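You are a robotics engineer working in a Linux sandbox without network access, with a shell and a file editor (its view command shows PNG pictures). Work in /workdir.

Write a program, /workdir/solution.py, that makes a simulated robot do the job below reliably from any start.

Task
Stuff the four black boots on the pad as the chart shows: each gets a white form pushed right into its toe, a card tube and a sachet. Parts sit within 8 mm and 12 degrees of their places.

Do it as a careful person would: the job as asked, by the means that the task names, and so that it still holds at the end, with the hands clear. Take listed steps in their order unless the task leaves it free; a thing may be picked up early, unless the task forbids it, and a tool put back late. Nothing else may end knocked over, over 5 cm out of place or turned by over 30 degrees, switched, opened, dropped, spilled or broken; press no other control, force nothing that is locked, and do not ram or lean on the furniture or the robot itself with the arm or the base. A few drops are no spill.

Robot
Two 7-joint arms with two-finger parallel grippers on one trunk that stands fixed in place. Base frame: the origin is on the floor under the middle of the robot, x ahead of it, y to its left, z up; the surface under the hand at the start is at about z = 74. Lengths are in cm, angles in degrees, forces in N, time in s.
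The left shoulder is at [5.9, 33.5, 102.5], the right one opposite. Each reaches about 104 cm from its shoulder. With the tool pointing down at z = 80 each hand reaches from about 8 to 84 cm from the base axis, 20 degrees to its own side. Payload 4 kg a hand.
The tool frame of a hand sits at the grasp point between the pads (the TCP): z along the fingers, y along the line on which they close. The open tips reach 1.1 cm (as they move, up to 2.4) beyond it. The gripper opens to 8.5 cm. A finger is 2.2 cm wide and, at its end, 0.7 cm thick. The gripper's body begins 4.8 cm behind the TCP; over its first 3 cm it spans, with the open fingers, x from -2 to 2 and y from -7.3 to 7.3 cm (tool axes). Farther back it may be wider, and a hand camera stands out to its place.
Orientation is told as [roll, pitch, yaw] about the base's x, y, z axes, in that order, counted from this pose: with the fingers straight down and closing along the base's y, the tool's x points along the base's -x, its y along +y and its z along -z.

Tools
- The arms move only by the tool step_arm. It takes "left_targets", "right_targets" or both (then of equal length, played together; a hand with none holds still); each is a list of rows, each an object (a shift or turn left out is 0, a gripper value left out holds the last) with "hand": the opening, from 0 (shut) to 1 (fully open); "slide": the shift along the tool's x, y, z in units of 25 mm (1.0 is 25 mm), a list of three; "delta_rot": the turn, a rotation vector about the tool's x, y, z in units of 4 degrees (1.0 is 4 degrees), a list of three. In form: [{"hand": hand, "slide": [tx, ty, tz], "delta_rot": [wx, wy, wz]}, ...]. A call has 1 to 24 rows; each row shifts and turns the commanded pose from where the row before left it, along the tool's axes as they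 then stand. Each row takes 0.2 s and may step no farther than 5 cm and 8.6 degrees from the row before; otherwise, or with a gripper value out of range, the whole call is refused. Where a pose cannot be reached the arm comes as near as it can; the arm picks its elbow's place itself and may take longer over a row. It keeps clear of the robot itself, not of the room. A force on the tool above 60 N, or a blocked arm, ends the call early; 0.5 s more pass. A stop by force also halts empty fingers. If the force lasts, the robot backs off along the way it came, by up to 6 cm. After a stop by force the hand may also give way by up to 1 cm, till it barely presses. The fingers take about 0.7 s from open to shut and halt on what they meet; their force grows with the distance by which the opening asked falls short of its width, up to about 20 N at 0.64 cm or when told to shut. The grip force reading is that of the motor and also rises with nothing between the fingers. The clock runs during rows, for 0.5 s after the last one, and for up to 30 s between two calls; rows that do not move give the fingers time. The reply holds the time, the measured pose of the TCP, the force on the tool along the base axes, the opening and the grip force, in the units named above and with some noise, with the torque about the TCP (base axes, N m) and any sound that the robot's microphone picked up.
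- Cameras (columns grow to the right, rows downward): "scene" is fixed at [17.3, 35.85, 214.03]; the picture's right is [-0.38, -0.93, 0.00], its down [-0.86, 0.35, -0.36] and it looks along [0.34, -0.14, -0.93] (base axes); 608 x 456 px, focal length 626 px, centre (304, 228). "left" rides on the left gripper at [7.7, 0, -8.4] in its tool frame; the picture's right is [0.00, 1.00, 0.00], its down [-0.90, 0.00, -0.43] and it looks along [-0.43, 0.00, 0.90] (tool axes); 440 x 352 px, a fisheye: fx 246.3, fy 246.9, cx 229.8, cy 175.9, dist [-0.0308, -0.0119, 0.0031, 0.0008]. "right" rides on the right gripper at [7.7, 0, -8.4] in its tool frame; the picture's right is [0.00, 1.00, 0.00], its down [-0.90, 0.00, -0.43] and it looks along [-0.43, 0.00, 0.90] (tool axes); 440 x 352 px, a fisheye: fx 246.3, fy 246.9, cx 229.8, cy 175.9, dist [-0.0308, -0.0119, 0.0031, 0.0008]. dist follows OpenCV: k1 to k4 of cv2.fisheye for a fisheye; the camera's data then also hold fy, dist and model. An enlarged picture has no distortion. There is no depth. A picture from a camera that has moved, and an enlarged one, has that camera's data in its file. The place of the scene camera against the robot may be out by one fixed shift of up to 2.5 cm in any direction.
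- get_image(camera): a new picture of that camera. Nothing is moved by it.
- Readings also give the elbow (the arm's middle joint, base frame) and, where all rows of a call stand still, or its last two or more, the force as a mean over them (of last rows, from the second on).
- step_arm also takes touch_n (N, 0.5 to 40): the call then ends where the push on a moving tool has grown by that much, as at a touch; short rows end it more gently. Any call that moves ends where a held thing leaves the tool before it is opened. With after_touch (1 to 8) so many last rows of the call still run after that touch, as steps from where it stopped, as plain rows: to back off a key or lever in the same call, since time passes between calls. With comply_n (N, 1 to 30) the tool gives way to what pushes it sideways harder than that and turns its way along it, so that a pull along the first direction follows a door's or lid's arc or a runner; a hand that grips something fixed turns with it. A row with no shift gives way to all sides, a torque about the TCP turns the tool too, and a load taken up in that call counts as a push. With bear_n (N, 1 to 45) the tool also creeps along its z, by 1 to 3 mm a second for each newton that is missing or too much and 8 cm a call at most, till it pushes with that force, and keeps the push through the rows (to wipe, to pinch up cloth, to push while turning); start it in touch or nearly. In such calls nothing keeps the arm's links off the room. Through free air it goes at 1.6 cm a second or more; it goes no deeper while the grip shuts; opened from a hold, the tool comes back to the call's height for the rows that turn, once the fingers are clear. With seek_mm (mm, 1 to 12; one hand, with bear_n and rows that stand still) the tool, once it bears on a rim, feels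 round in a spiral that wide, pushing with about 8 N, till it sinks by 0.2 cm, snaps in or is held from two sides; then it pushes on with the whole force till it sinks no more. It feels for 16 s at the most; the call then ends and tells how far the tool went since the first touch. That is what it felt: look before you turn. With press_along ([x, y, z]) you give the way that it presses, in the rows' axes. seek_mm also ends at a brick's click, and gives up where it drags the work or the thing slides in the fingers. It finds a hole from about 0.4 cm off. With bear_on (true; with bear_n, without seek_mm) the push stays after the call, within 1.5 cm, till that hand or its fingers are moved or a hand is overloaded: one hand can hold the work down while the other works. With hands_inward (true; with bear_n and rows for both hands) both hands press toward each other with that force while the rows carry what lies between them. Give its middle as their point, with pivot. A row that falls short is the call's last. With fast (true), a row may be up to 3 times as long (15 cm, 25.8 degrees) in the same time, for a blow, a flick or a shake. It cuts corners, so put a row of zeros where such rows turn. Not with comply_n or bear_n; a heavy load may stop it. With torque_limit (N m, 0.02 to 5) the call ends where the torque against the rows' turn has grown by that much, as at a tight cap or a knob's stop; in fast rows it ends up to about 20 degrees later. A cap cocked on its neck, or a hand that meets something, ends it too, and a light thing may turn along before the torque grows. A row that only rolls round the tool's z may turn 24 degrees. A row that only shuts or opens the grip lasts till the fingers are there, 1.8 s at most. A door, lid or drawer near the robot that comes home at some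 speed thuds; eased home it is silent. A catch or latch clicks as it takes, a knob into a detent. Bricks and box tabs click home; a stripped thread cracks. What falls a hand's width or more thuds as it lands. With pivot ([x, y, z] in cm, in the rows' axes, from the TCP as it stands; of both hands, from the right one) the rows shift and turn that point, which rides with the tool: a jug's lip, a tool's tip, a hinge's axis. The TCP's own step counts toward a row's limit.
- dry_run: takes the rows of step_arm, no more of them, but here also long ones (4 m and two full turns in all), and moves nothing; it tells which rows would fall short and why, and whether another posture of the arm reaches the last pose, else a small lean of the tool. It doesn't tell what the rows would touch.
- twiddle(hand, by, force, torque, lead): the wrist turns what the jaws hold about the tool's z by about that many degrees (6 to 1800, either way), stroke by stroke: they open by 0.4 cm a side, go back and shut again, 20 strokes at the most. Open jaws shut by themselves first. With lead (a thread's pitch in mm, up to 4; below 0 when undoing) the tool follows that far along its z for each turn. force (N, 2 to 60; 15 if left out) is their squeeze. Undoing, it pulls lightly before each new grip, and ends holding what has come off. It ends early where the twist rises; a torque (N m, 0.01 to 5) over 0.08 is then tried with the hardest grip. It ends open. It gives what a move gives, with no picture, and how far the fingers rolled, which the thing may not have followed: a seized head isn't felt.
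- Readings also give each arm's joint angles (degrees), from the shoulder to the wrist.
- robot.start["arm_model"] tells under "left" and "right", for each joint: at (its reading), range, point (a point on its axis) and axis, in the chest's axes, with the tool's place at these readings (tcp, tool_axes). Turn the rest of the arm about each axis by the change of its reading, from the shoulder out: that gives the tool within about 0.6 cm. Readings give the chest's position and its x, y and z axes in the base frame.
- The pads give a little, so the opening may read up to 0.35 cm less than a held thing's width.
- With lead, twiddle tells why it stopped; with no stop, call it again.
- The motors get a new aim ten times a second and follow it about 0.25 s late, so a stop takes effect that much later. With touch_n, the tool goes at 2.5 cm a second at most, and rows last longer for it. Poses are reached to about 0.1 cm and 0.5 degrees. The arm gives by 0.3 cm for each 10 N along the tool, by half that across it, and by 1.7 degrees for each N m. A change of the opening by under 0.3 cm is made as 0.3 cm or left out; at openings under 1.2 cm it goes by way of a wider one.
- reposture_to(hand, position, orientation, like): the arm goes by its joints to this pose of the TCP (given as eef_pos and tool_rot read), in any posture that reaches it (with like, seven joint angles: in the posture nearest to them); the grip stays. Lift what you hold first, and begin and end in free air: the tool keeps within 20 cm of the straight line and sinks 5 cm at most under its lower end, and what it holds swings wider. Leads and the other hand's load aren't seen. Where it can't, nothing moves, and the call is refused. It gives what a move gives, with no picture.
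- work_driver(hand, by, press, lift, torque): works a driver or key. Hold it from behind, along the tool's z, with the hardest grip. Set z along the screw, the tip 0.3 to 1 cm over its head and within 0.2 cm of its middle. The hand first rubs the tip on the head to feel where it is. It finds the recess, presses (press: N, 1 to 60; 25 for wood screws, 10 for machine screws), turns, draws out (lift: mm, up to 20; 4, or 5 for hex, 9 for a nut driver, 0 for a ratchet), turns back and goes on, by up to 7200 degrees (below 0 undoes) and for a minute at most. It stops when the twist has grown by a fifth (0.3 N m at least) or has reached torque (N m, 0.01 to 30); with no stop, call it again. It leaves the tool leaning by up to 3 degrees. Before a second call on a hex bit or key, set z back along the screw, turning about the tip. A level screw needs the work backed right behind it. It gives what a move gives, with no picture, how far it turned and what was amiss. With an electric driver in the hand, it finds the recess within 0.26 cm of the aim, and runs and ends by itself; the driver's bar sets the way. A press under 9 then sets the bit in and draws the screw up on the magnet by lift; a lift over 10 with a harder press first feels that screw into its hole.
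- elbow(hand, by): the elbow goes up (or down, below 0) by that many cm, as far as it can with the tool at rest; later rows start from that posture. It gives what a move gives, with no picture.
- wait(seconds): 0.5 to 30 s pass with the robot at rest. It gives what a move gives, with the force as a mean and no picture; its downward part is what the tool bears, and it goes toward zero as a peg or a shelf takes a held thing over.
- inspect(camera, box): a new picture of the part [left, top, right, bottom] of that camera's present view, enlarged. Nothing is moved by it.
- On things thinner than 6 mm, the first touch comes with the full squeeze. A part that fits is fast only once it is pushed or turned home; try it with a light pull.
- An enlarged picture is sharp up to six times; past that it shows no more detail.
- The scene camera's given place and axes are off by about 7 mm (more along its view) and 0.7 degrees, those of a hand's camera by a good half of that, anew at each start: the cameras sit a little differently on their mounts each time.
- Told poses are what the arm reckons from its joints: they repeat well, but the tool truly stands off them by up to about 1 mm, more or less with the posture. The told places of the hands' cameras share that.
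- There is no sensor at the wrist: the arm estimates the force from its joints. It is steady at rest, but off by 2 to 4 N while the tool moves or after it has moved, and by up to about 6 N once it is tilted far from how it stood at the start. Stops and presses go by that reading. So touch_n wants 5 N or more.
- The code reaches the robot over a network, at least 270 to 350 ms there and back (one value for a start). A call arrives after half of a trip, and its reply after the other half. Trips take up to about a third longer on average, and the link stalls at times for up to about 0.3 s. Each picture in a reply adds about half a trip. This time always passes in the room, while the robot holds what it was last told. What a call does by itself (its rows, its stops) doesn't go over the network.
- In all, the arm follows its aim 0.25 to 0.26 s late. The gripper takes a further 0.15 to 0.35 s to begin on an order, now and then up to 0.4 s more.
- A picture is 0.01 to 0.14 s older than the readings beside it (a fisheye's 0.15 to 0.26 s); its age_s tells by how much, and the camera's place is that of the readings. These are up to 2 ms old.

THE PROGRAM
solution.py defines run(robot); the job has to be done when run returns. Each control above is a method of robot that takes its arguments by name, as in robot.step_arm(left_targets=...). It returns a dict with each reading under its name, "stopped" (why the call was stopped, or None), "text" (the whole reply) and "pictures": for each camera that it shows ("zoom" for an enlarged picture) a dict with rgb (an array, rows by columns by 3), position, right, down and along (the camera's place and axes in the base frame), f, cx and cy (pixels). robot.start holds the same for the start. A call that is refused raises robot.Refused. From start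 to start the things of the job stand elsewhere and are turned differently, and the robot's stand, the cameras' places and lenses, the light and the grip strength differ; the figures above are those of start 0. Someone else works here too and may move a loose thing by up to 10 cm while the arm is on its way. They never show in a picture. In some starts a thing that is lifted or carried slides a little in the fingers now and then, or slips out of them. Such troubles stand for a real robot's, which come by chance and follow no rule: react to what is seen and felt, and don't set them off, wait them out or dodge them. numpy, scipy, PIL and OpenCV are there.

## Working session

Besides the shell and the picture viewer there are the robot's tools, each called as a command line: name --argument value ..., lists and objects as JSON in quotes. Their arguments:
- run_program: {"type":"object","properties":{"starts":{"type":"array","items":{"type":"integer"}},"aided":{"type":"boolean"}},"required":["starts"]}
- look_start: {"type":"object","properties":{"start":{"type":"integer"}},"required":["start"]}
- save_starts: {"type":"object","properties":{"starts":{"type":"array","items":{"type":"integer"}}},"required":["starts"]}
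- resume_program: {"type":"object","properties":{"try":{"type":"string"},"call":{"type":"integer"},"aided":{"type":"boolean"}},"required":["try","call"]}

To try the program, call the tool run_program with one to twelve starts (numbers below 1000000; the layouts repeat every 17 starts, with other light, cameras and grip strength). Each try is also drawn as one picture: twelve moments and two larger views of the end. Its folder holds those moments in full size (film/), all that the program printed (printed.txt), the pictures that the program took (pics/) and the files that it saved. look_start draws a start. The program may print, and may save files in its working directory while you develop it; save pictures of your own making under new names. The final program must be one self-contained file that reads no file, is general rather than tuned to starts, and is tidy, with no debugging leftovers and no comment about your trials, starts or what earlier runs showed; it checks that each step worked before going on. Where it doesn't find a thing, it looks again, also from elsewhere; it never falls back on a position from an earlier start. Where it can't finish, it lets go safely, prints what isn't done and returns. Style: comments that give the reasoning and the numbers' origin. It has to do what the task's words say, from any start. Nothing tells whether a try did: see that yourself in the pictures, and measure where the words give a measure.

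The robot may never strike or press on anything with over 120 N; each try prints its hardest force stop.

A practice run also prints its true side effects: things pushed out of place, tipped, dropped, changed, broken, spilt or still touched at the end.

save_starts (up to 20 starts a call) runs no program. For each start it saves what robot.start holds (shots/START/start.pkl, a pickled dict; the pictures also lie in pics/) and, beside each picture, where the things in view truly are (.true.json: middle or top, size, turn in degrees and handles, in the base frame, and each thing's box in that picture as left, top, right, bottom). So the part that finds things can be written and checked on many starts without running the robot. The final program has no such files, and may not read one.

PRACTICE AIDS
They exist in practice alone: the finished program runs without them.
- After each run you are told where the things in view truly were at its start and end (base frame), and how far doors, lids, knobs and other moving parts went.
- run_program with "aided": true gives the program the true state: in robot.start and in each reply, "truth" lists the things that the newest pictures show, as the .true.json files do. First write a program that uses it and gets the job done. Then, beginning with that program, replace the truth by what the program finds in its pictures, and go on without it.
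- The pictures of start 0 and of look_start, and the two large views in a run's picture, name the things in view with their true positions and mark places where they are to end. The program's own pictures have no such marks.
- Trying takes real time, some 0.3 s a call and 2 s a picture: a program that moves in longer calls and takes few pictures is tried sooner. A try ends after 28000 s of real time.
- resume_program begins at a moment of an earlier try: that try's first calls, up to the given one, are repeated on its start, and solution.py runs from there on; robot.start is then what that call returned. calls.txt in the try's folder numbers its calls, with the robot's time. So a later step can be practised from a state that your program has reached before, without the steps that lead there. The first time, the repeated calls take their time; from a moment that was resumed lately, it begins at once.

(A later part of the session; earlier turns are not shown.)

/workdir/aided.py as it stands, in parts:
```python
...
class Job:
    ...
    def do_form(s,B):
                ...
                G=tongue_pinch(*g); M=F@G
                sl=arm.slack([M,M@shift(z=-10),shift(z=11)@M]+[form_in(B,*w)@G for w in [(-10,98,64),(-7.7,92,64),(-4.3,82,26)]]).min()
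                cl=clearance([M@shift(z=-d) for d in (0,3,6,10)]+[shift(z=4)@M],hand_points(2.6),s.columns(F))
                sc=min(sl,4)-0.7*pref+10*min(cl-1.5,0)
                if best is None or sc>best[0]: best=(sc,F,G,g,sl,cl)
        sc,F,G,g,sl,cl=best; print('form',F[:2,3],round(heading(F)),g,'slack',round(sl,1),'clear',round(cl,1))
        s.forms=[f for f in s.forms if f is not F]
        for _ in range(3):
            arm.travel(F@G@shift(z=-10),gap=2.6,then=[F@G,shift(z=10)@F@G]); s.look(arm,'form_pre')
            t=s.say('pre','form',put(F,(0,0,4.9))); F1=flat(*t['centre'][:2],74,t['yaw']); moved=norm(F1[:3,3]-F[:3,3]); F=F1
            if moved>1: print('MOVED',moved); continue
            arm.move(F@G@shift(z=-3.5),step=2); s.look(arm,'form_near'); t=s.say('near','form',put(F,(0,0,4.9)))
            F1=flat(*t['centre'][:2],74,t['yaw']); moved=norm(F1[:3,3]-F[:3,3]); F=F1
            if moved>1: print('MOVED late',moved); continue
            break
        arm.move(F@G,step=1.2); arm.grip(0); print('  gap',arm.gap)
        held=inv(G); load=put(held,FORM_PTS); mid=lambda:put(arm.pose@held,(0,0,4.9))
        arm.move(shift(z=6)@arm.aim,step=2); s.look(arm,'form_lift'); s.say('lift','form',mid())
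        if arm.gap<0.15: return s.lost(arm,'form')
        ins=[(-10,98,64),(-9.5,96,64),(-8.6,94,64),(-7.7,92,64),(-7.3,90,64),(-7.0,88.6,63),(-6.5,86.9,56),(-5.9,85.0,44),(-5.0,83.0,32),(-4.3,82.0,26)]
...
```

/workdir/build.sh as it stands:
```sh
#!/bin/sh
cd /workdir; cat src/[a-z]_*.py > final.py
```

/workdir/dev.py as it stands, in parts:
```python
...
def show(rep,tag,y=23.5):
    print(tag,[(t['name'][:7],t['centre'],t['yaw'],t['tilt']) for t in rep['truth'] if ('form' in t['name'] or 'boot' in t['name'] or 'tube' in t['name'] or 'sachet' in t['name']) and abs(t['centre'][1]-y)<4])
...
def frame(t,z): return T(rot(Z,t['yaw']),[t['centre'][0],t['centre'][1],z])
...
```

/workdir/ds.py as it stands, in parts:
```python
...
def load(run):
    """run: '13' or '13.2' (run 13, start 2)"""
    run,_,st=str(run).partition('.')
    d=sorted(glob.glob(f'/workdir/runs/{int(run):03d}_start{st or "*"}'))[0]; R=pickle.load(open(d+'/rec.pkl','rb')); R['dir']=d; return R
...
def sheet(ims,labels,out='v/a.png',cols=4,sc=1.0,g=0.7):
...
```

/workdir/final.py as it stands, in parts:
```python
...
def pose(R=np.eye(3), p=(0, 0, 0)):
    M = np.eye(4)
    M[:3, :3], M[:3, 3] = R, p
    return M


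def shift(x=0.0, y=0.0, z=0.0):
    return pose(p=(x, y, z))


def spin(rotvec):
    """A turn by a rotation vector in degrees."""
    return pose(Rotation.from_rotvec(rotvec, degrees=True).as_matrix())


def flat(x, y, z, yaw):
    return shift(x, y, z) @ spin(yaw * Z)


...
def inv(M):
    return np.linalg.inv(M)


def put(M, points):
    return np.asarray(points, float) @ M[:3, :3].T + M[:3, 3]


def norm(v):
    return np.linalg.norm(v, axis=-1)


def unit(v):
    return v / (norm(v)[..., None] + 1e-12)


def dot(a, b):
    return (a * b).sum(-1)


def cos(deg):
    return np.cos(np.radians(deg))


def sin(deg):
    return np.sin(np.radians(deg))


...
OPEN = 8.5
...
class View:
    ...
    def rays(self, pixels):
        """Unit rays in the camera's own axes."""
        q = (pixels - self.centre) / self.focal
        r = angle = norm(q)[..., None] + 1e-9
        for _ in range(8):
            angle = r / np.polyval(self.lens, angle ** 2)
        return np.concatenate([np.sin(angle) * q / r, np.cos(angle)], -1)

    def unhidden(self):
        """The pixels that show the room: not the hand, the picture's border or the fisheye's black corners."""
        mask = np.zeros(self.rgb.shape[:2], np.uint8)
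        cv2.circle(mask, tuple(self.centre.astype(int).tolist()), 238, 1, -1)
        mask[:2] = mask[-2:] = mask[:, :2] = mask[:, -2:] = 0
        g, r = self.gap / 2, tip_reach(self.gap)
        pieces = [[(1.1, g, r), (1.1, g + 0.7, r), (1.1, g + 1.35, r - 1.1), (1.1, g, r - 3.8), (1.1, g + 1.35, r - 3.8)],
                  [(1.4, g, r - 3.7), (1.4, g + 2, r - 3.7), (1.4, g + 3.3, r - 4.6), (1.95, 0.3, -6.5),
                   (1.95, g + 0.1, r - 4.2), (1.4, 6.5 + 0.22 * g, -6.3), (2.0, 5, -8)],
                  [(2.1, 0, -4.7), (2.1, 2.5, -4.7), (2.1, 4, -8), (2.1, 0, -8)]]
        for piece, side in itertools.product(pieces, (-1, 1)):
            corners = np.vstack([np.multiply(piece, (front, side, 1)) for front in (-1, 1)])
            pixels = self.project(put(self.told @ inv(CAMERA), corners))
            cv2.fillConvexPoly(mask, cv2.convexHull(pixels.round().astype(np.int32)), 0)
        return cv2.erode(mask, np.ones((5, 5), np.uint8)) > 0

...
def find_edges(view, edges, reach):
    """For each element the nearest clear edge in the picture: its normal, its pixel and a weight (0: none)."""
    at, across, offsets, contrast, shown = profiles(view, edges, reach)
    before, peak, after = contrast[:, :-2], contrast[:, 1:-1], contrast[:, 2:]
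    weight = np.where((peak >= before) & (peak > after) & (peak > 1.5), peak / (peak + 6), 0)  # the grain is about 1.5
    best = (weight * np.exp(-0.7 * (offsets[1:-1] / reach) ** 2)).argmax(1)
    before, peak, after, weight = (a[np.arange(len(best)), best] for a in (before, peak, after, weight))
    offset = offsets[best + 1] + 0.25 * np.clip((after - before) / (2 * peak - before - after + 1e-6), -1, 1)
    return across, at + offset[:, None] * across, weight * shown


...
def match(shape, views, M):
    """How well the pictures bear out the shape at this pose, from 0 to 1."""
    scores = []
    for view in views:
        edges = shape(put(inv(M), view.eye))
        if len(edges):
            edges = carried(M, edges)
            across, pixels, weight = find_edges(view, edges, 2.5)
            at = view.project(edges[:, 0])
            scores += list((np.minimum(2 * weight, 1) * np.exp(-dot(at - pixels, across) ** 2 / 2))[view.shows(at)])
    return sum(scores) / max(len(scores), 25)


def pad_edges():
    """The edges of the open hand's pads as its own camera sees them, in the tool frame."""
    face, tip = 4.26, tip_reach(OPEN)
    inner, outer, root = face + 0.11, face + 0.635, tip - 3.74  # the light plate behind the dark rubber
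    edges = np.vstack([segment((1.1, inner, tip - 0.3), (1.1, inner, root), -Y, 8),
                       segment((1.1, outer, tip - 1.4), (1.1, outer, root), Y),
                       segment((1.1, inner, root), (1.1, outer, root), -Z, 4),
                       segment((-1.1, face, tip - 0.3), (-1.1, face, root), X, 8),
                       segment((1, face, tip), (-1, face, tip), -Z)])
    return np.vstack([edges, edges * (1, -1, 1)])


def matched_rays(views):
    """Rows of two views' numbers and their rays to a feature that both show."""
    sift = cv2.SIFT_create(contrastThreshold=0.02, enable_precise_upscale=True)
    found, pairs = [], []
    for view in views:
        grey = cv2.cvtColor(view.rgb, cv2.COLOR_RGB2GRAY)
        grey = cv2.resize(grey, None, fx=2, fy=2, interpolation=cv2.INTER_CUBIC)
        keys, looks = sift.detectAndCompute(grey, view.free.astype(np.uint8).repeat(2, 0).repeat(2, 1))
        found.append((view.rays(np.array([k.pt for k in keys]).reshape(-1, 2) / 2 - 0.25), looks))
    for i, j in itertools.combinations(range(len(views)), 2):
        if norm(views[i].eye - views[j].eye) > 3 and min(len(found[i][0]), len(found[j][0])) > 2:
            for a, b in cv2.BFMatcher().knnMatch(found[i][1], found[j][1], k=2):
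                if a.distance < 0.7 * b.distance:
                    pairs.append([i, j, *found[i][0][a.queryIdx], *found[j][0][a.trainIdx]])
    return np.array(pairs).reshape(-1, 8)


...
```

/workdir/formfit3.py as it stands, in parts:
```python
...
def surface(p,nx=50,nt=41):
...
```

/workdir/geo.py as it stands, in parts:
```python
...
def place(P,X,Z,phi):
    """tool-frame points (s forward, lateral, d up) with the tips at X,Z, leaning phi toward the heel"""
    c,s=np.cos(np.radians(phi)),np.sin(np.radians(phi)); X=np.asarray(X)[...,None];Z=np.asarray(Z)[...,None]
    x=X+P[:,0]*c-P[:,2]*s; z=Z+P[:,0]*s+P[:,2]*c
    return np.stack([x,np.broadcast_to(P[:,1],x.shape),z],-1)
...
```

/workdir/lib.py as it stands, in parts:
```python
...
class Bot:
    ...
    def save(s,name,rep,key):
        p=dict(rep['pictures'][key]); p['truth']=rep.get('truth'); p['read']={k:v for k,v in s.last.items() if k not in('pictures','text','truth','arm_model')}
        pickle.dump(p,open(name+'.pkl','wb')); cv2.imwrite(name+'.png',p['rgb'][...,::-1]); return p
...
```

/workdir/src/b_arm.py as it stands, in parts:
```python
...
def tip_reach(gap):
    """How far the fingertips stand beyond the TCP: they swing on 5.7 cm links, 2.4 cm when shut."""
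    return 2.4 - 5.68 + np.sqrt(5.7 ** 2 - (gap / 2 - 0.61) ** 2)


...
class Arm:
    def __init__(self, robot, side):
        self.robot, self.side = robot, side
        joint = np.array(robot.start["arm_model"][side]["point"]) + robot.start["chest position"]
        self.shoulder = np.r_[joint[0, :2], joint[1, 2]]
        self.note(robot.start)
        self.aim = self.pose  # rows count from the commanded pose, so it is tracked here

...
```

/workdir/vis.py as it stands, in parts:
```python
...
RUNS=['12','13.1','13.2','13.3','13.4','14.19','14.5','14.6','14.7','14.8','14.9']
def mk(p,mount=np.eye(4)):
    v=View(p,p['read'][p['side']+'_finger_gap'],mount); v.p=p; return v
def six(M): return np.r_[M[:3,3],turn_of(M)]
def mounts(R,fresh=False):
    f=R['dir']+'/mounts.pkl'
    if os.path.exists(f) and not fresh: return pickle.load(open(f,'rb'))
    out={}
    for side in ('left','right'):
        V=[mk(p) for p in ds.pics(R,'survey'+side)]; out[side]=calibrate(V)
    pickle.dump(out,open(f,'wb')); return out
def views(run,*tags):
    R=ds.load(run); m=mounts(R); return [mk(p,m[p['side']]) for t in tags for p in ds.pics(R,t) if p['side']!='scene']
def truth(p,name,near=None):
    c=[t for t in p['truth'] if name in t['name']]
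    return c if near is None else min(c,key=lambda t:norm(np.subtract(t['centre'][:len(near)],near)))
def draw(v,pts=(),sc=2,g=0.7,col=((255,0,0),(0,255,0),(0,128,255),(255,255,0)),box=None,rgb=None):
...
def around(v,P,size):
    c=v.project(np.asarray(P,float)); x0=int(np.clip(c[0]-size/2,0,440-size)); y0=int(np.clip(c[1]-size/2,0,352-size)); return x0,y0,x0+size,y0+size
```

View /workdir/v/a.png

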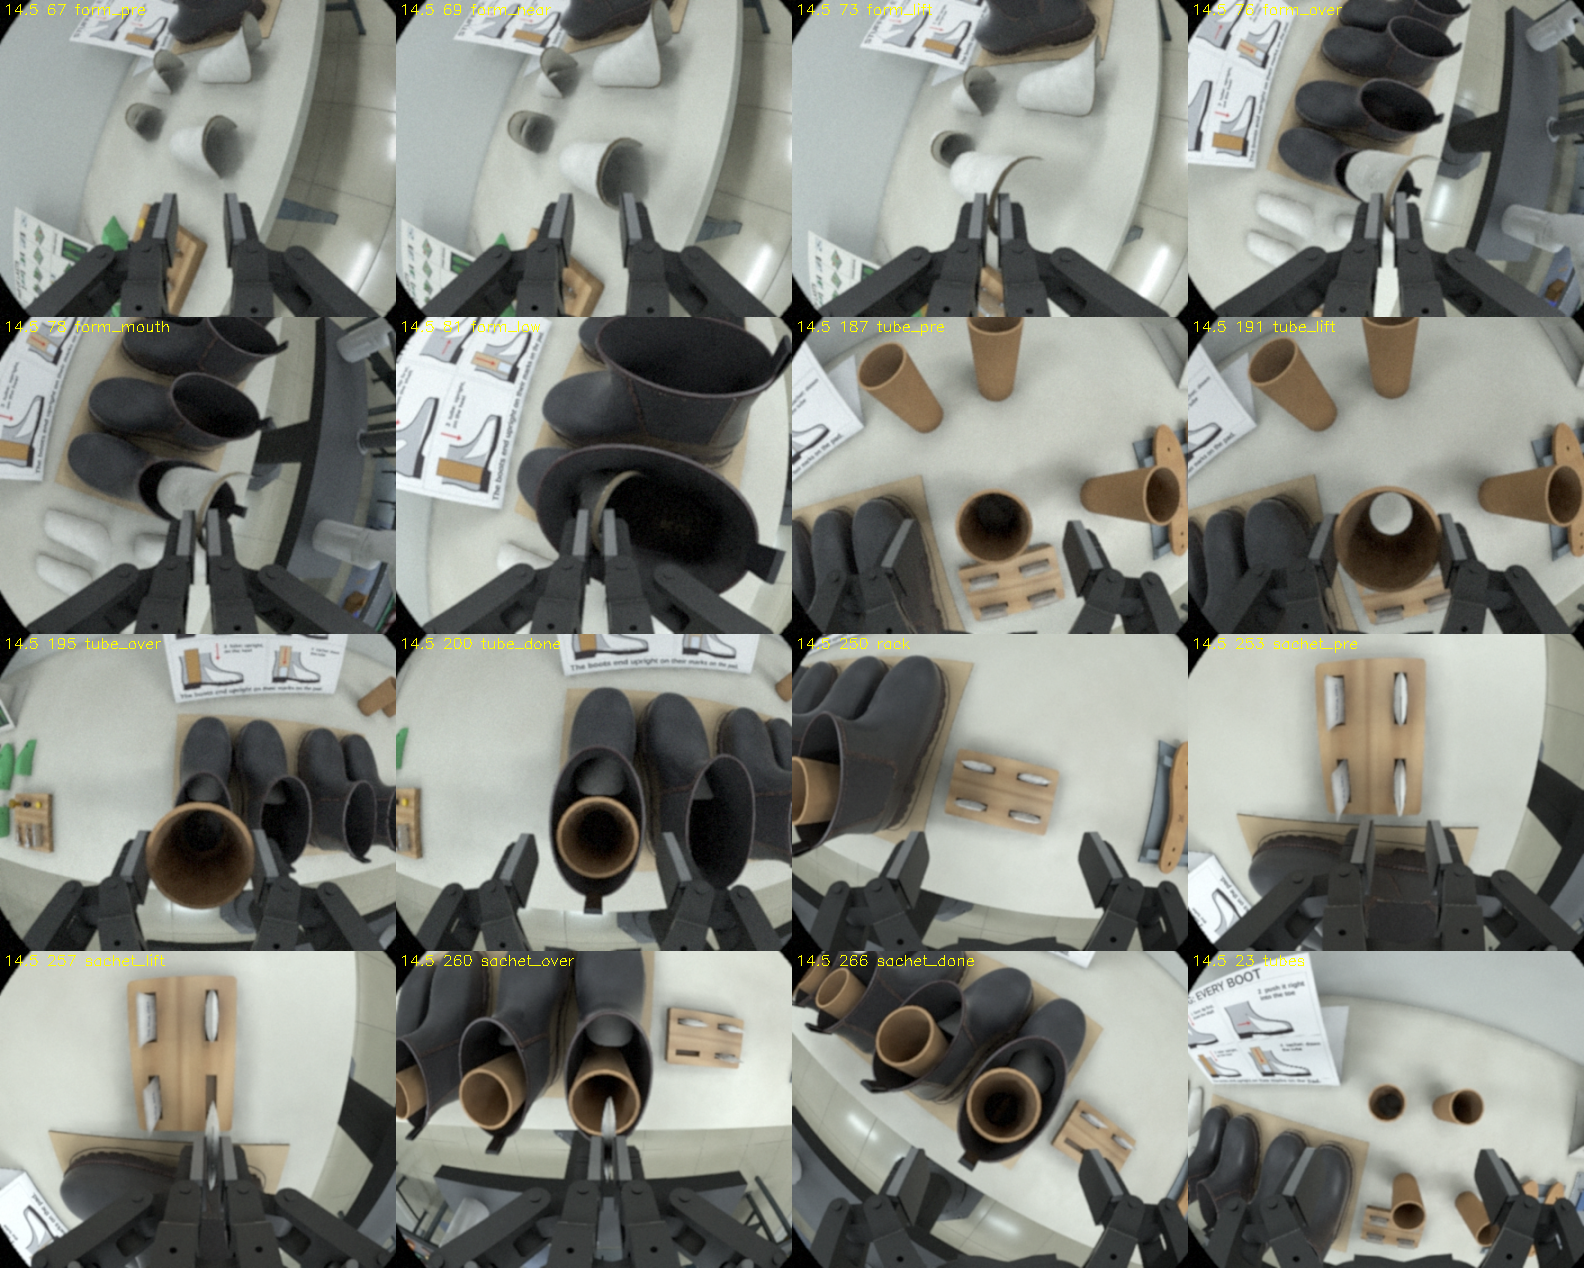

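```bash
cd /workdir && cat > src/d_view.py <<'EOF'


# ---------------------------------------------------------------- pictures

CAMERA = shift(7.7, 0, -8.4) @ spin(-25.56 * Y) @ spin(90 * Z)  # the hand camera in the tool frame, as told


class View:
    """A hand camera's picture. The mount corrects the camera's told place; white is the table's colour."""

    def __init__(self, picture, gap, mount=np.eye(4), white=160.0):
        self.rgb, self.gap = picture["rgb"], gap
        axes = np.c_[picture["right"], picture["down"], picture["along"]]
        self.told = pose(Rotation.from_matrix(axes).as_matrix(), picture["position"])
        self.focal = np.array([picture["f"], picture.get("fy", picture["f"])])
        self.centre = np.array([picture["cx"], picture["cy"]])
        self.lens = np.r_[picture["dist"][::-1], 1]
        self.adjust(mount, white)

    def adjust(self, mount, white):
        self.camera = self.told @ mount
        self.free = self.unhidden()
        # Tones put the table at 200; the square root evens out grain and contrast from black leather to white pulp.
        self.tone = gaussian_filter(200 * np.sqrt((self.rgb + 2.0) / white), (0.7, 0.7, 0)).astype(np.float32)

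    @property
    def eye(self):
        return self.camera[:3, 3]

    def project(self, points):
        p = (points - self.eye) @ self.camera[:3, :3]
        r = np.hypot(p[..., 0], p[..., 1]) + 1e-9
        angle = np.minimum(np.arctan2(r, p[..., 2]), 1.4)
        return self.centre + self.focal * p[..., :2] * (angle * np.polyval(self.lens, angle ** 2) / r)[..., None]

    def rays(self, pixels):
        """Unit rays in the camera's own axes."""
        q = (pixels - self.centre) / self.focal
        r = angle = norm(q)[..., None] + 1e-9
        for _ in range(8):
            angle = r / np.polyval(self.lens, angle ** 2)
        return np.concatenate([np.sin(angle) * q / r, np.cos(angle)], -1)

    def unhidden(self):
        """The pixels that show the room: not the hand, the picture's border or the fisheye's black corners."""
        mask = np.zeros(self.rgb.shape[:2], np.uint8)
        cv2.circle(mask, tuple(self.centre.astype(int).tolist()), 238, 1, -1)
        mask[:2] = mask[-2:] = mask[:, :2] = mask[:, -2:] = 0
        g, r = self.gap / 2, tip_reach(self.gap)
        pieces = [[(1.1, g, r), (1.1, g + 0.7, r), (1.1, g + 1.35, r - 1.1), (1.1, g, r - 3.8), (1.1, g + 1.35, r - 3.8)],
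                  [(1.4, g, r - 3.7), (1.4, g + 2, r - 3.7), (1.4, g + 3.3, r - 4.6), (1.95, 0.3, -6.5),
                   (1.95, g + 0.1, r - 4.2), (1.4, 6.5 + 0.22 * g, -6.3), (2.0, 5, -8)],
                  [(2.1, 0, -4.7), (2.1, 2.5, -4.7), (2.1, 4, -8), (2.1, 0, -8)]]
        for piece, side in itertools.product(pieces, (-1, 1)):
            corners = np.vstack([np.multiply(piece, (front, side, 1)) for front in (-1, 1)])
            pixels = self.project(put(self.told @ inv(CAMERA), corners))
            cv2.fillConvexPoly(mask, cv2.convexHull(pixels.round().astype(np.int32)), 0)
        return cv2.erode(mask, np.ones((5, 5), np.uint8)) > 0

    def shows(self, pixels):
        u, v = np.moveaxis(pixels.round().astype(int), -1, 0)
        return self.free[v.clip(0, self.free.shape[0] - 1), u.clip(0, self.free.shape[1] - 1)]

    def sample(self, pixels):
        q = pixels.astype(np.float32).reshape(len(pixels), -1, 2)
        return cv2.remap(self.tone, q, None, cv2.INTER_LINEAR, borderMode=cv2.BORDER_REPLICATE).reshape(
            *pixels.shape[:-1], 3)


# Things are found by their outlines. An outline is an array of edge elements, each four vectors: a point, the
# edge's direction, a step to one side (as far as the colour there holds), and a cue: how that side differs,
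# as weights on the red, green and blue tones. The weights bring a usual edge to a contrast of 5 to 20.
LIGHTER, EITHER = np.full(3, 1 / 3), np.zeros(3)
BLUER = np.array([-1.5, 0, 1.5])  # pulp is 3 % bluer than the table, in shadow too
BROWNER = -0.2 * BLUER


def outline(points, side, cue, along=None):
    points = np.asarray(points, float)
    along = np.gradient(points, axis=0) if along is None else along
    return np.stack(np.broadcast_arrays(points, unit(along), side, cue), 1)


def segment(a, b, side, cue, n=6):
    return outline(np.linspace(a, b, n + 2)[1:-1], side, cue)


def carried(M, edges):
    out = edges.copy()
    out[:, :3] = edges[:, :3] @ M[:3, :3].T
    out[:, 0] += M[:3, 3]
    return out


def seen_as(shape, M, view):
    """shape(eye) gives the outline that an eye sees, both in the thing's own frame."""
    return shape(put(inv(M), view.eye))


def find_edges(view, edges, reach):
    """For each element the nearest clear edge in the picture: its normal, its pixel and a weight (0: none)."""
    point, along, side, cue = edges.transpose(1, 0, 2)
    at = view.project(point)
    along = unit(view.project(point + 0.05 * along) - at)
    across = along[:, ::-1] * (1, -1)
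    across *= np.where(dot(view.project(point + 0.1 * side) - at, across) < 0, -1, 1)[:, None]
    offsets = np.arange(-reach - 1, reach + 1.1, 0.5)
    pixels = at[:, None] + offsets[:, None] * across[:, None]
    tone = sum(view.sample(pixels + k * along[:, None]) for k in (-1.5, 0, 1.5)) / 3
    step = (tone[:, 4:] - tone[:, :-4]) * (view.shows(pixels[:, 4:]) & view.shows(pixels[:, :-4]))[..., None]
    contrast = np.where(cue.any(1)[:, None], dot(step, cue[:, None]), abs(step.mean(-1)))
    before, peak, after, offsets = contrast[:, :-2], contrast[:, 1:-1], contrast[:, 2:], offsets[3:-3]
    weight = np.where((peak >= before) & (peak > after) & (peak > 1.5), peak / (abs(peak) + 6), 0)  # grain: up to 1.5
    best = (weight * np.exp(-0.7 * (offsets / reach) ** 2)).argmax(1)
    before, peak, after, weight = (a[np.arange(len(best)), best] for a in (before, peak, after, weight))
    offset = offsets[best] + 0.25 * np.clip((after - before) / (2 * peak - before - after + 1e-6), -1, 1)
    return across, at + offset[:, None] * across, weight * view.shows(at)


def search(shape, views, attitudes, middle, extent, step=1.0, apart=4.0):
    """Slide a shape over a grid round the middle (x, y) in each attitude. Gives (score, pose), the best first."""
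    grid = np.array(list(itertools.product(*(np.arange(-e, e + 0.01, step) for e in extent), [0]))) + (*middle[:2], 0)
    blocks = np.unique((grid - grid[0]) // 12, axis=0, return_inverse=True)[1].ravel()  # an outline holds over 12 cm
    total, count = np.zeros((2, len(attitudes), len(grid)))
    for (k, A), view, block in itertools.product(enumerate(attitudes), views, range(blocks.max() + 1)):
        spots = grid[blocks == block]
        edges = carried(A, seen_as(shape, shift(*spots.mean(0)) @ A, view))
        edges = edges[edges[:, 3].any(1) & (norm(edges[:, 2]) > 0.25)]
        edges = edges[::1 + len(edges) // 45]
        if len(edges):
            a, b = (view.project(spots[:, None] + edges[:, 0] + sign * edges[:, 2]) for sign in (1, -1))
            contrast, shown = dot(view.sample(a) - view.sample(b), edges[:, 3]), view.shows(a) & view.shows(b)
            total[k, blocks == block] += (shown * np.clip(contrast / 4, -1, 1)).mean(1)
            count[k, blocks == block] += shown.mean(1)
    scores = total / np.maximum(count, 0.8) * (count / (count + 0.2))  # a glimpse counts for less than a full view
    found, best = [], scores.max(0)
    while best.max() > 0.1 and len(found) < 12:
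        i = best.argmax()
        found.append((best[i], shift(*grid[i]) @ attitudes[scores[:, i].argmax()]))
        best[norm(grid - grid[i]) < apart] = 0
    return found


def fit(shape, views, guess, spread, reaches=(6, 3, 2), pivot=None):
    """Move a shape's outline onto the edges in the views. Gives its pose and how well it then matches.

    spread says how far the thing may be from the guess, in cm along and degrees about the pivot's axes.
    """
    pivot = guess if pivot is None else pivot
    spread, rest = np.array(spread, float), inv(pivot) @ guess
    free = spread > 0

    def placed(x):
        full = np.zeros(6)
        full[free] = x * spread[free]
        return pivot @ shift(*full[:3]) @ spin(full[3:]) @ rest

    x = np.zeros(free.sum())
    for reach in reaches:
        M = placed(x)
        seen = [(view, seen_as(shape, M, view)) for view in views]
        seen = [(view, edges[:, 0], *find_edges(view, carried(M, edges), reach)) for view, edges in seen if len(edges)]

        def misses(dx):
            M = placed(x + dx)
            return np.concatenate([weight * dot(view.project(put(M, points)) - pixels, across)
                                   for view, points, across, pixels, weight in seen] + [0.4 * (x + dx)])

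        x = x + least_squares(misses, 0 * x, loss="cauchy", f_scale=reach / 6, max_nfev=12).x
    return placed(x), match(shape, views, placed(x))


def match(shape, views, M):
    """How well the pictures bear out the shape at this pose, from 0 to 1."""
    scores = []
    for view in views:
        edges = carried(M, seen_as(shape, M, view))
        if len(edges):
            across, pixels, weight = find_edges(view, edges, 2.5)
            at = view.project(edges[:, 0])
            scores += list((np.minimum(2 * weight, 1) * np.exp(-dot(at - pixels, across) ** 2 / 2))[view.shows(at)])
    return sum(scores) / max(len(scores), 16)


def pad_edges():
    """The edges of the open hand's pads as its own camera sees them, in the tool frame."""
    face, tip = 4.26, tip_reach(OPEN)
    inner, outer, root = face + 0.11, face + 0.635, tip - 3.74  # the light plate behind the dark rubber
    edges = np.vstack([segment((1.1, inner, tip - 0.3), (1.1, inner, root), Y, LIGHTER, 8),
                       segment((1.1, outer, tip - 1.4), (1.1, outer, root), -Y, LIGHTER),
                       segment((1.1, inner, root), (1.1, outer, root), Z, LIGHTER, 4),
                       segment((-1.1, face, tip - 0.3), (-1.1, face, root), -X, LIGHTER, 8),
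                       segment((1, face, tip), (-1, face, tip), Z, LIGHTER)])
    return np.vstack([edges, carried(np.diag([1, -1, 1, 1]), edges)])


def matched_rays(views):
    """Rows of two views' numbers and their rays to a feature that both show."""
    sift = cv2.SIFT_create(contrastThreshold=0.02, enable_precise_upscale=True)
    found, pairs = [], []
    for view in views:
        grey = cv2.cvtColor(view.rgb, cv2.COLOR_RGB2GRAY)
        grey = cv2.resize(grey, None, fx=2, fy=2, interpolation=cv2.INTER_CUBIC)
        keys, looks = sift.detectAndCompute(grey, view.free.astype(np.uint8).repeat(2, 0).repeat(2, 1))
        found.append((view.rays(np.array([k.pt for k in keys]).reshape(-1, 2) / 2 - 0.25), looks))
    for i, j in itertools.combinations(range(len(views)), 2):
        if norm(views[i].eye - views[j].eye) > 3 and min(len(found[i][0]), len(found[j][0])) > 2:
            for a, b in cv2.BFMatcher().knnMatch(found[i][1], found[j][1], k=2):
                if a.distance < 0.7 * b.distance:
                    pairs.append([i, j, *found[i][0][a.queryIdx], *found[j][0][a.trainIdx]])
    return np.array(pairs).reshape(-1, 8)


def calibrate(views):
    """A camera's true seat on its mount and the table's colour in it, from several views with the hand open.

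    Rays to a far feature must meet, which settles the camera's turn; the finger pads must show where they are,
    which settles its place.
    """
    pairs, told = matched_rays(views), np.array([view.told for view in views])
    mount = lambda x: shift(*x[:3]) @ spin(x[3:])

    def ray_misses(x, pairs):
        A, B = ((told @ mount(x))[pairs[:, k].astype(int)] for k in (0, 1))
        a, b = dot(A[:, :3, :3], pairs[:, None, 2:5]), dot(B[:, :3, :3], pairs[:, None, 5:])
        across_a, across_b = (np.cross(B[:, :3, 3] - A[:, :3, 3], ray) for ray in (a, b))
        return views[0].focal[0] * dot(across_a, b) / np.hypot(norm(across_a), norm(across_b))  # pixels

    hand = copy.copy(views[0])  # in the mean of all views only the fingers stay sharp
    hand.tone, hand.free = np.mean([view.tone for view in views], 0), np.ones_like(hand.free)
    pads = carried(hand.told @ inv(CAMERA), pad_edges())
    x = np.zeros(6)
    for limit, reach in ((6, 0), (2, 0), (1.5, 7), (1.5, 4), (1, 2)):  # pixels
        good = pairs[abs(ray_misses(x, pairs)) < limit]
        hand.camera = hand.told @ mount(x)
        across, pixels, weight = find_edges(hand, pads, max(reach, 2))

        def misses(x):
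            hand.camera = hand.told @ mount(x)
            on_pads = (reach > 0) * weight * dot(hand.project(pads[:, 0]) - pixels, across)
            # The rays' errors go together (they are the arm's), so their number must not outvote the pads.
            return np.r_[ray_misses(x, good) * min(1, 10 / np.sqrt(len(good) + 1)), on_pads, 0.5 * x]

        x = least_squares(misses, x, loss="soft_l1", f_scale=0.3).x
    colours = np.vstack([view.rgb[view.free] for view in views])
    return mount(x), np.median(colours[colours.sum(1) > np.percentile(colours.sum(1), 60)], 0)
EOF
cat > src/e_shapes.py <<'EOF'


# ---------------------------------------------------------------- the things' shapes, measured in pictures

def ring(a, b, z, side, cue, n=36):
    """An ellipse round the z axis; side is the step outward."""
    t = np.arange(n) * 360 / n
    along = np.c_[-a * sin(t), b * cos(t), 0 * t]
    return outline(np.c_[a * cos(t), b * sin(t), z + 0 * t], side * unit(np.cross(along, Z)), cue, along)


# A form is a thin shell, open below and behind. Its frame lies on the table, x toward the tip. Each rib, from the
# cut rear edge to the tip, gives the x and z of its feet, the x and z of its crest, and its half width.
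RIBS = np.array([(-2.6, 0.0, -7.9, 9.45, 3.42), (-1.0, 0.1, -5.0, 6.75, 3.35), (1.0, 0.15, -1.0, 4.95, 3.15),
                 (3.5, 0.25, 3.5, 3.9, 3.0), (5.5, 0.3, 6.6, 2.75, 2.85), (6.4, 0.35, 7.9, 0.45, 2.7)])
POWERS = [0.89, 0.56]


def form_surface(ribs=RIBS, powers=POWERS):
    foot_x, foot_z, crest_x, crest_z, width = PchipInterpolator(np.arange(len(ribs)), ribs)(
        np.linspace(0, len(ribs) - 1, 21)).T[..., None]
    t = np.linspace(2, 178, 31)
    rise = sin(t) ** powers[0]
    return np.stack([foot_x + (crest_x - foot_x) * rise ** powers[1], width * np.sign(cos(t)) * abs(cos(t)) ** powers[0],
                     foot_z + (crest_z - foot_z) * rise], -1)


FORM = form_surface()
FORM_NORMALS = unit(np.cross(np.gradient(FORM, axis=1), np.gradient(FORM, axis=0)))
EOF
./build.sh; sed -i 's/^def mk(p,mount=np.eye(4)):/def mk(p,seat=()):/; s/_finger_gap.\],mount)/_finger_gap'"'"'],*seat)/' vis.py; cat > t.py <<'EOF'
from vis import *
for run in RUNS:
    m=mounts(ds.load(run),True); print(run,[(six(a),b) for a,b in m.values()])
print(FORM_NORMALS[10,15],FORM_NORMALS[10,0],FORM[10,0])
EOF
python t.py
```

```text
12 [(array([ 0.14,  0.02, -0.05, -0.27,  0.35,  0.18]), array([170., 164., 149.])), (array([-0.54,  0.18,  0.87, -0.37,  0.13,  0.1 ]), array([205., 193., 174.]))]
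13.1 [(array([-0.13,  0.17, -0.46, -0.14,  0.34,  0.24]), array([128., 127., 116.])), (array([-0.16,  0.28,  0.78, -0.06,  0.08,  0.05]), array([180., 179., 159.]))]
13.2 [(array([ 0.19,  0.14, -0.21, -0.17, -0.15,  0.14]), array([213., 207., 195.])), (array([ 0.07,  0.16,  0.37,  0.18, -0.39,  0.22]), array([227., 214., 195.]))]
13.3 [(array([-0.1 ,  0.46, -0.71,  0.39, -0.02, -0.11]), array([187., 187., 184.])), (array([-0.37,  0.17, -0.57, -0.21,  0.17, -0.22]), array([173., 176., 175.]))]
13.4 [(array([-0.28, -0.1 , -0.06, -0.03,  0.24,  0.16]), array([201., 199., 178.])), (array([ 0.23,  0.03, -0.07, -0.27,  0.29, -0.07]), array([188., 173., 151.]))]
14.19 [(array([-0.18,  0.21,  0.05,  0.06, -0.05,  0.22]), array([220., 215., 201.])), (array([-0.03,  0.17,  0.81,  0.27, -0.01, -0.35]), array([202., 206., 195.]))]
14.5 [(array([ 0.32, -0.41,  0.58, -0.09,  0.28,  0.17]), array([178., 184., 177.])), (array([-0.26, -0.01,  0.48, -0.09, -0.23, -0.37]), array([196., 202., 191.]))]
14.6 [(array([-0.02,  0.17,  0.54,  0.02,  0.25,  0.37]), array([184., 191., 189.])), (array([ 0.26,  0.17, -0.17, -0.19, -0.07,  0.47]), array([203., 200., 184.]))]
14.7 [(array([-0.05,  0.12,  0.31, -0.55,  0.41, -0.4 ]), array([156., 158., 149.])), (array([ 0.25,  0.01,  0.35, -0.19,  0.24, -0.18]), array([158., 158., 144.]))]
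14.8 [(array([-0.03,  0.19,  0.29,  0.08, -0.24, -0.22]), array([182., 184., 180.])), (array([ 0.51,  0.05,  0.67, -0.35,  0.26,  0.18]), array([147., 153., 152.]))]
14.9 [(array([-0.1 ,  0.02, -0.12,  0.06, -0.13, -0.22]), array([175., 174., 157.])), (array([ 0.13, -0.16,  0.03, -0.11,  0.19,  0.25]), array([208., 195., 169.]))]
[0.21 0.   0.98] [0.05 1.   0.06] [2.08 3.07 0.41]
```

```bash
cd /workdir && cat >> src/e_shapes.py <<'EOF'


def form_outline(eye, surface=FORM, normals=FORM_NORMALS):
    sight = unit(eye - surface)
    facing, forward = dot(normals, sight), unit(np.gradient(surface, axis=0))
    points, inward, along = [], [], []
    for f, S, N in ((facing, surface, normals), (facing.T, surface.swapaxes(0, 1), normals.swapaxes(0, 1))):
        i, j = np.nonzero(f[:, 1:] * f[:, :-1] < 0)  # where the surface turns away
        s = (f[i, j] / (f[i, j] - f[i, j + 1]))[:, None]
        points.append(S[i, j] + s * (S[i, j + 1] - S[i, j]))
        inward.append(-N[i, j] - s * (N[i, j + 1] - N[i, j]))
        along.append(np.cross(inward[-1], eye - points[-1]))
    cut = dot(forward[0], sight[0]) < -0.3  # where the rear edge shows its brown cut face
    for where, into, shown in ((np.s_[:, 0], surface[:, 1] - surface[:, 0], facing[:, 0] > 0),
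                               (np.s_[:, -1], surface[:, -2] - surface[:, -1], facing[:, -1] > 0),
                               (np.s_[-1], -forward[-1], (facing[-1] > 0) & (np.arange(31) % 2 == 0)),
                               (np.s_[0], forward[0], (facing[0] > 0) & ~cut)):
        points.append(surface[where][shown])
        inward.append(into[shown])
        along.append(np.gradient(surface[where], axis=0)[shown])
    points, inward, along = np.vstack(points), unit(np.vstack(inward)), np.vstack(along)
    cut &= (facing[0] > 0) | (dot(eye - surface[0, 15], (-0.88, 0, -0.47)) > -0.5 * abs(eye[1]))
    rear, out, round_ = surface[0][cut], normals[0][cut], np.gradient(surface[0], axis=0)[cut]
    return np.vstack([outline(points, 0.5 * inward, BLUER, along), outline(points, 0.5 * inward, EITHER, along),
                      outline(rear, -0.1 * out, BROWNER - LIGHTER / 2, round_),
                      outline(rear - WALL * out, 0.1 * out, BROWNER, round_)])


WALL = 0.28
EOF
./build.sh; cat > formfit4.py <<'EOF'
from vis import *
import final
inst=[]
for run in RUNS:
    for v in views(run,'forms','form_pre','form_near','rim','surveyleft2','surveyleft1'):
        for t in truth(v.p,'form'):
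            if abs(t['centre'][2]-78.9)>0.15: continue
            M=flat(*t['centre'][:2],74,t['yaw']); px=v.project(put(M,FORM[::4,::5]))
            if v.shows(px).mean()<0.6 or norm(M[:3,3]-v.eye)>48: continue
            inst.append((v,M,run))
print(len(inst)); rng=np.random.default_rng(0); inst=[inst[i] for i in rng.permutation(len(inst))[:220]]
def build(q):
    S=form_surface(q[:30].reshape(6,5),q[30:32]); return S,unit(np.cross(np.gradient(S,axis=1),np.gradient(S,axis=0)))
q0=np.r_[RIBS.ravel(),POWERS]; q=q0.copy()
from scipy.spatial import cKDTree
for reach in (4,3,2.5,2,2):
    S,N=build(q); tree=cKDTree(S.reshape(-1,3)); rows=[]; 
    dS=np.array([(build(q+0.01*np.eye(32)[k])[0]-S).reshape(-1,3)/0.01 for k in range(32)])
    A=[];b=[];W=[];kind=[]
    for v,M,run in inst:
        E=form_outline(put(inv(M),v.eye),S,N); Ew=carried(M,E); ac,px,w=find_edges(v,Ew,reach); at=v.project(Ew[:,0])
        J=np.stack([dot(v.project(Ew[:,0]+0.01*M[:3,k])-at,ac)/0.01 for k in range(3)],1)
        idx=tree.query(E[:,0])[1]; A.append(np.einsum('kni,ni->nk',dS[:,idx],J)); b.append(dot(px-at,ac)); W.append(w)
        kind.append(np.c_[np.where(~E[:,3].any(1),0,np.where(E[:,3,2]>1,1,np.where(E[:,3,1]!=0,2,3))),idx//31,idx%31,norm(J)])
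    A,b,W,kind=np.vstack(A),np.concatenate(b),np.concatenate(W),np.vstack(kind); d=np.zeros(32)
    for _ in range(10):
        r=b-A@d; w=W**2/(1+(r*W/0.5)**2); lam=np.r_[[60]*30,[2000]*2]
        d=np.linalg.solve(A.T@(A*w[:,None])+np.diag(lam),A.T@(w*b)-lam*(q-q0))
    q+=d; print(reach,[(round(float(np.average(r[kind[:,0]==k]/kind[kind[:,0]==k,3],weights=w[kind[:,0]==k])),3),round(float(np.average(abs(r[kind[:,0]==k]),weights=W[kind[:,0]==k])),2),round(float(W[kind[:,0]==k].mean()),2)) for k in range(4)])
print(q[:30].reshape(6,5),q[30:]); np.save('ribs.npy',q)
S,N=build(q); ims=[]
for v,M,run in [i for i in inst if norm(i[1][:3,3]-i[0].eye)<36][:20]:
    E=form_outline(put(inv(M),v.eye),S,N); ims.append(draw(v,[put(M,E[:,0])],sc=2.5,g=1.2,box=around(v,put(M,(-1,0,3)),124)))
ds.sheet(ims,['']*20,cols=5,g=1)
EOF
time python formfit4.py
```

```text
248
4 [(0.008, 1.0, 0.58), (0.002, 1.04, 0.26), (-0.002, 0.74, 0.51), (-0.0, 0.83, 0.06)]
3 [(0.007, 0.88, 0.57), (-0.005, 0.91, 0.25), (-0.002, 0.73, 0.53), (-0.003, 0.85, 0.06)]
2.5 [(0.007, 0.78, 0.54), (-0.008, 0.8, 0.24), (-0.001, 0.69, 0.51), (-0.002, 0.75, 0.06)]
2 [(0.006, 0.67, 0.5), (-0.01, 0.7, 0.22), (0.0, 0.61, 0.47), (-0.003, 0.65, 0.05)]
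2 [(0.007, 0.66, 0.5), (-0.01, 0.7, 0.21), (-0.0, 0.61, 0.47), (-0.001, 0.66, 0.05)]
[[-2.61  0.48 -8.05  9.31  3.33]
 [-1.06 -0.12 -4.93  6.75  3.12]
 [ 0.96  0.44 -1.28  4.46  3.13]
 [ 3.55  0.36  3.4   3.85  2.81]
 [ 5.38  0.48  6.58  2.91  2.68]
 [ 6.24  0.54  7.66  0.52  2.26]] [0.88 0.54]
real	0m7.293s
user	0m7.729s
sys	0m0.585s
```

View /workdir/v/a.png

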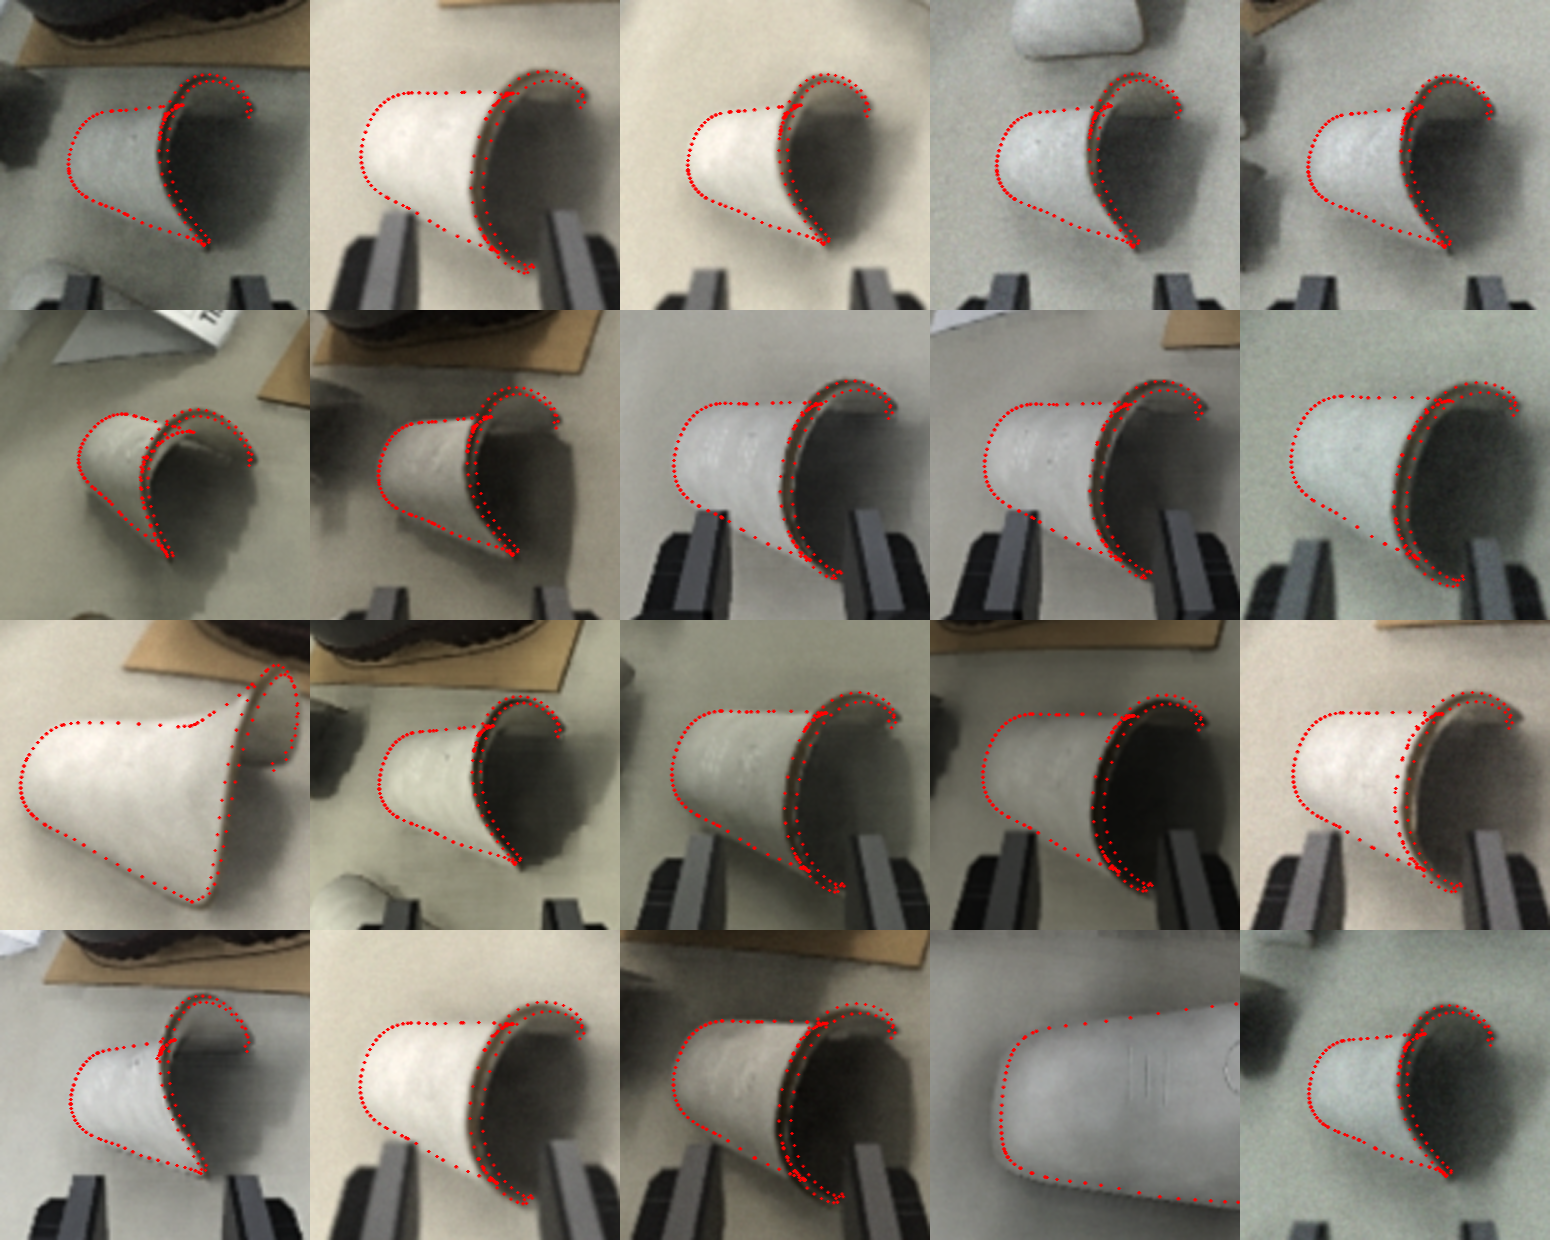

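```bash
cd /workdir && python - <<'EOF'
s=open('formfit4.py').read()
s=s.replace("A=[];b=[];W=[];kind=[]","A=[];b=[];W=[];kind=[]\n    inst=[(v,fit(lambda e:form_outline(e,S,N),[v],M0,(.05,.05,.03,0,0,.3),(3,2))[0],M0) for (v,_,_),M0 in zip(inst,M0s)]")
s=s.replace("q0=np.r_[RIBS.ravel(),POWERS]","M0s=[i[1] for i in inst]\nq0=np.r_[RIBS.ravel(),POWERS]").replace("lam=np.r_[[60]*30,[2000]*2]","lam=np.r_[[100,1500,100,100,100]*6,[2000]*2]").replace("(4,3,2.5,2,2)","(4,3,2.5,2,2,2)")
open('formfit4.py','w').write(s)
s=open('src/e_shapes.py').read()
s=s.replace(""",
                      outline(rear - WALL * out, 0.1 * out, BROWNER, round_)])


WALL = 0.28
""","])\n").replace("[(-2.6, 0.0, -7.9, 9.45, 3.42), (-1.0, 0.1, -5.0, 6.75, 3.35), (1.0, 0.15, -1.0, 4.95, 3.15),","[(-2.6, 0.2, -8.0, 9.35, 3.4), (-1.0, 0.2, -5.0, 6.75, 3.3), (1.0, 0.25, -1.0, 4.75, 3.15),")
open('src/e_shapes.py','w').write(s)
EOF
./build.sh; python formfit4.py
```

```text
248Traceback (most recent call last):
  File "/workdir/formfit4.py", line 31, in <module>
    q+=d; print(reach,[(round(float(np.average(r[kind[:,0]==k]/kind[kind[:,0]==k,3],weights=w[kind[:,0]==k])),3),round(float(np.average(abs(r[kind[:,0]==k]),weights=W[kind[:,0]==k])),2),round(float(W[kind[:,0]==k].mean()),2)) for k in range(4)])
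                                    ~~~~~~~~~~^^^^^^^^^^^^^^^^^^^^^^^^^^^^^^^^^^^^^^^^^^^^^^^^^^^^^^^^^^^^^^
    raise ZeroDivisionError(
        "Weights sum to zero, can't be normalized")
ZeroDivisionError: Weights sum to zero, can't be normalized
```

```bash
cd /workdir && sed -i 's/for k in range(4)\])/for k in range(3)])/' formfit4.py && python formfit4.py
```

```text
248
4 [(0.003, 0.79, 0.58), (-0.002, 1.1, 0.28), (-0.003, 0.55, 0.54)]
3 [(0.005, 0.66, 0.56), (-0.012, 0.75, 0.25), (-0.002, 0.47, 0.54)]
2.5 [(0.006, 0.57, 0.55), (-0.015, 0.65, 0.24), (-0.001, 0.42, 0.53)]
2 [(0.006, 0.51, 0.53), (-0.015, 0.57, 0.23), (-0.0, 0.39, 0.52)]
2 [(0.007, 0.51, 0.53), (-0.016, 0.57, 0.23), (-0.0, 0.39, 0.52)]
2 [(0.007, 0.51, 0.53), (-0.016, 0.57, 0.23), (-0.001, 0.39, 0.52)]
[[-2.52  0.23 -8.01  9.33  3.32]
 [-1.17  0.11 -4.59  6.36  3.21]
 [ 1.01  0.27 -1.29  4.55  3.14]
 [ 3.49  0.26  3.47  3.79  2.89]
 [ 5.46  0.29  6.57  2.95  2.7 ]
 [ 6.32  0.35  7.89  0.49  2.39]] [0.87 0.53]
```

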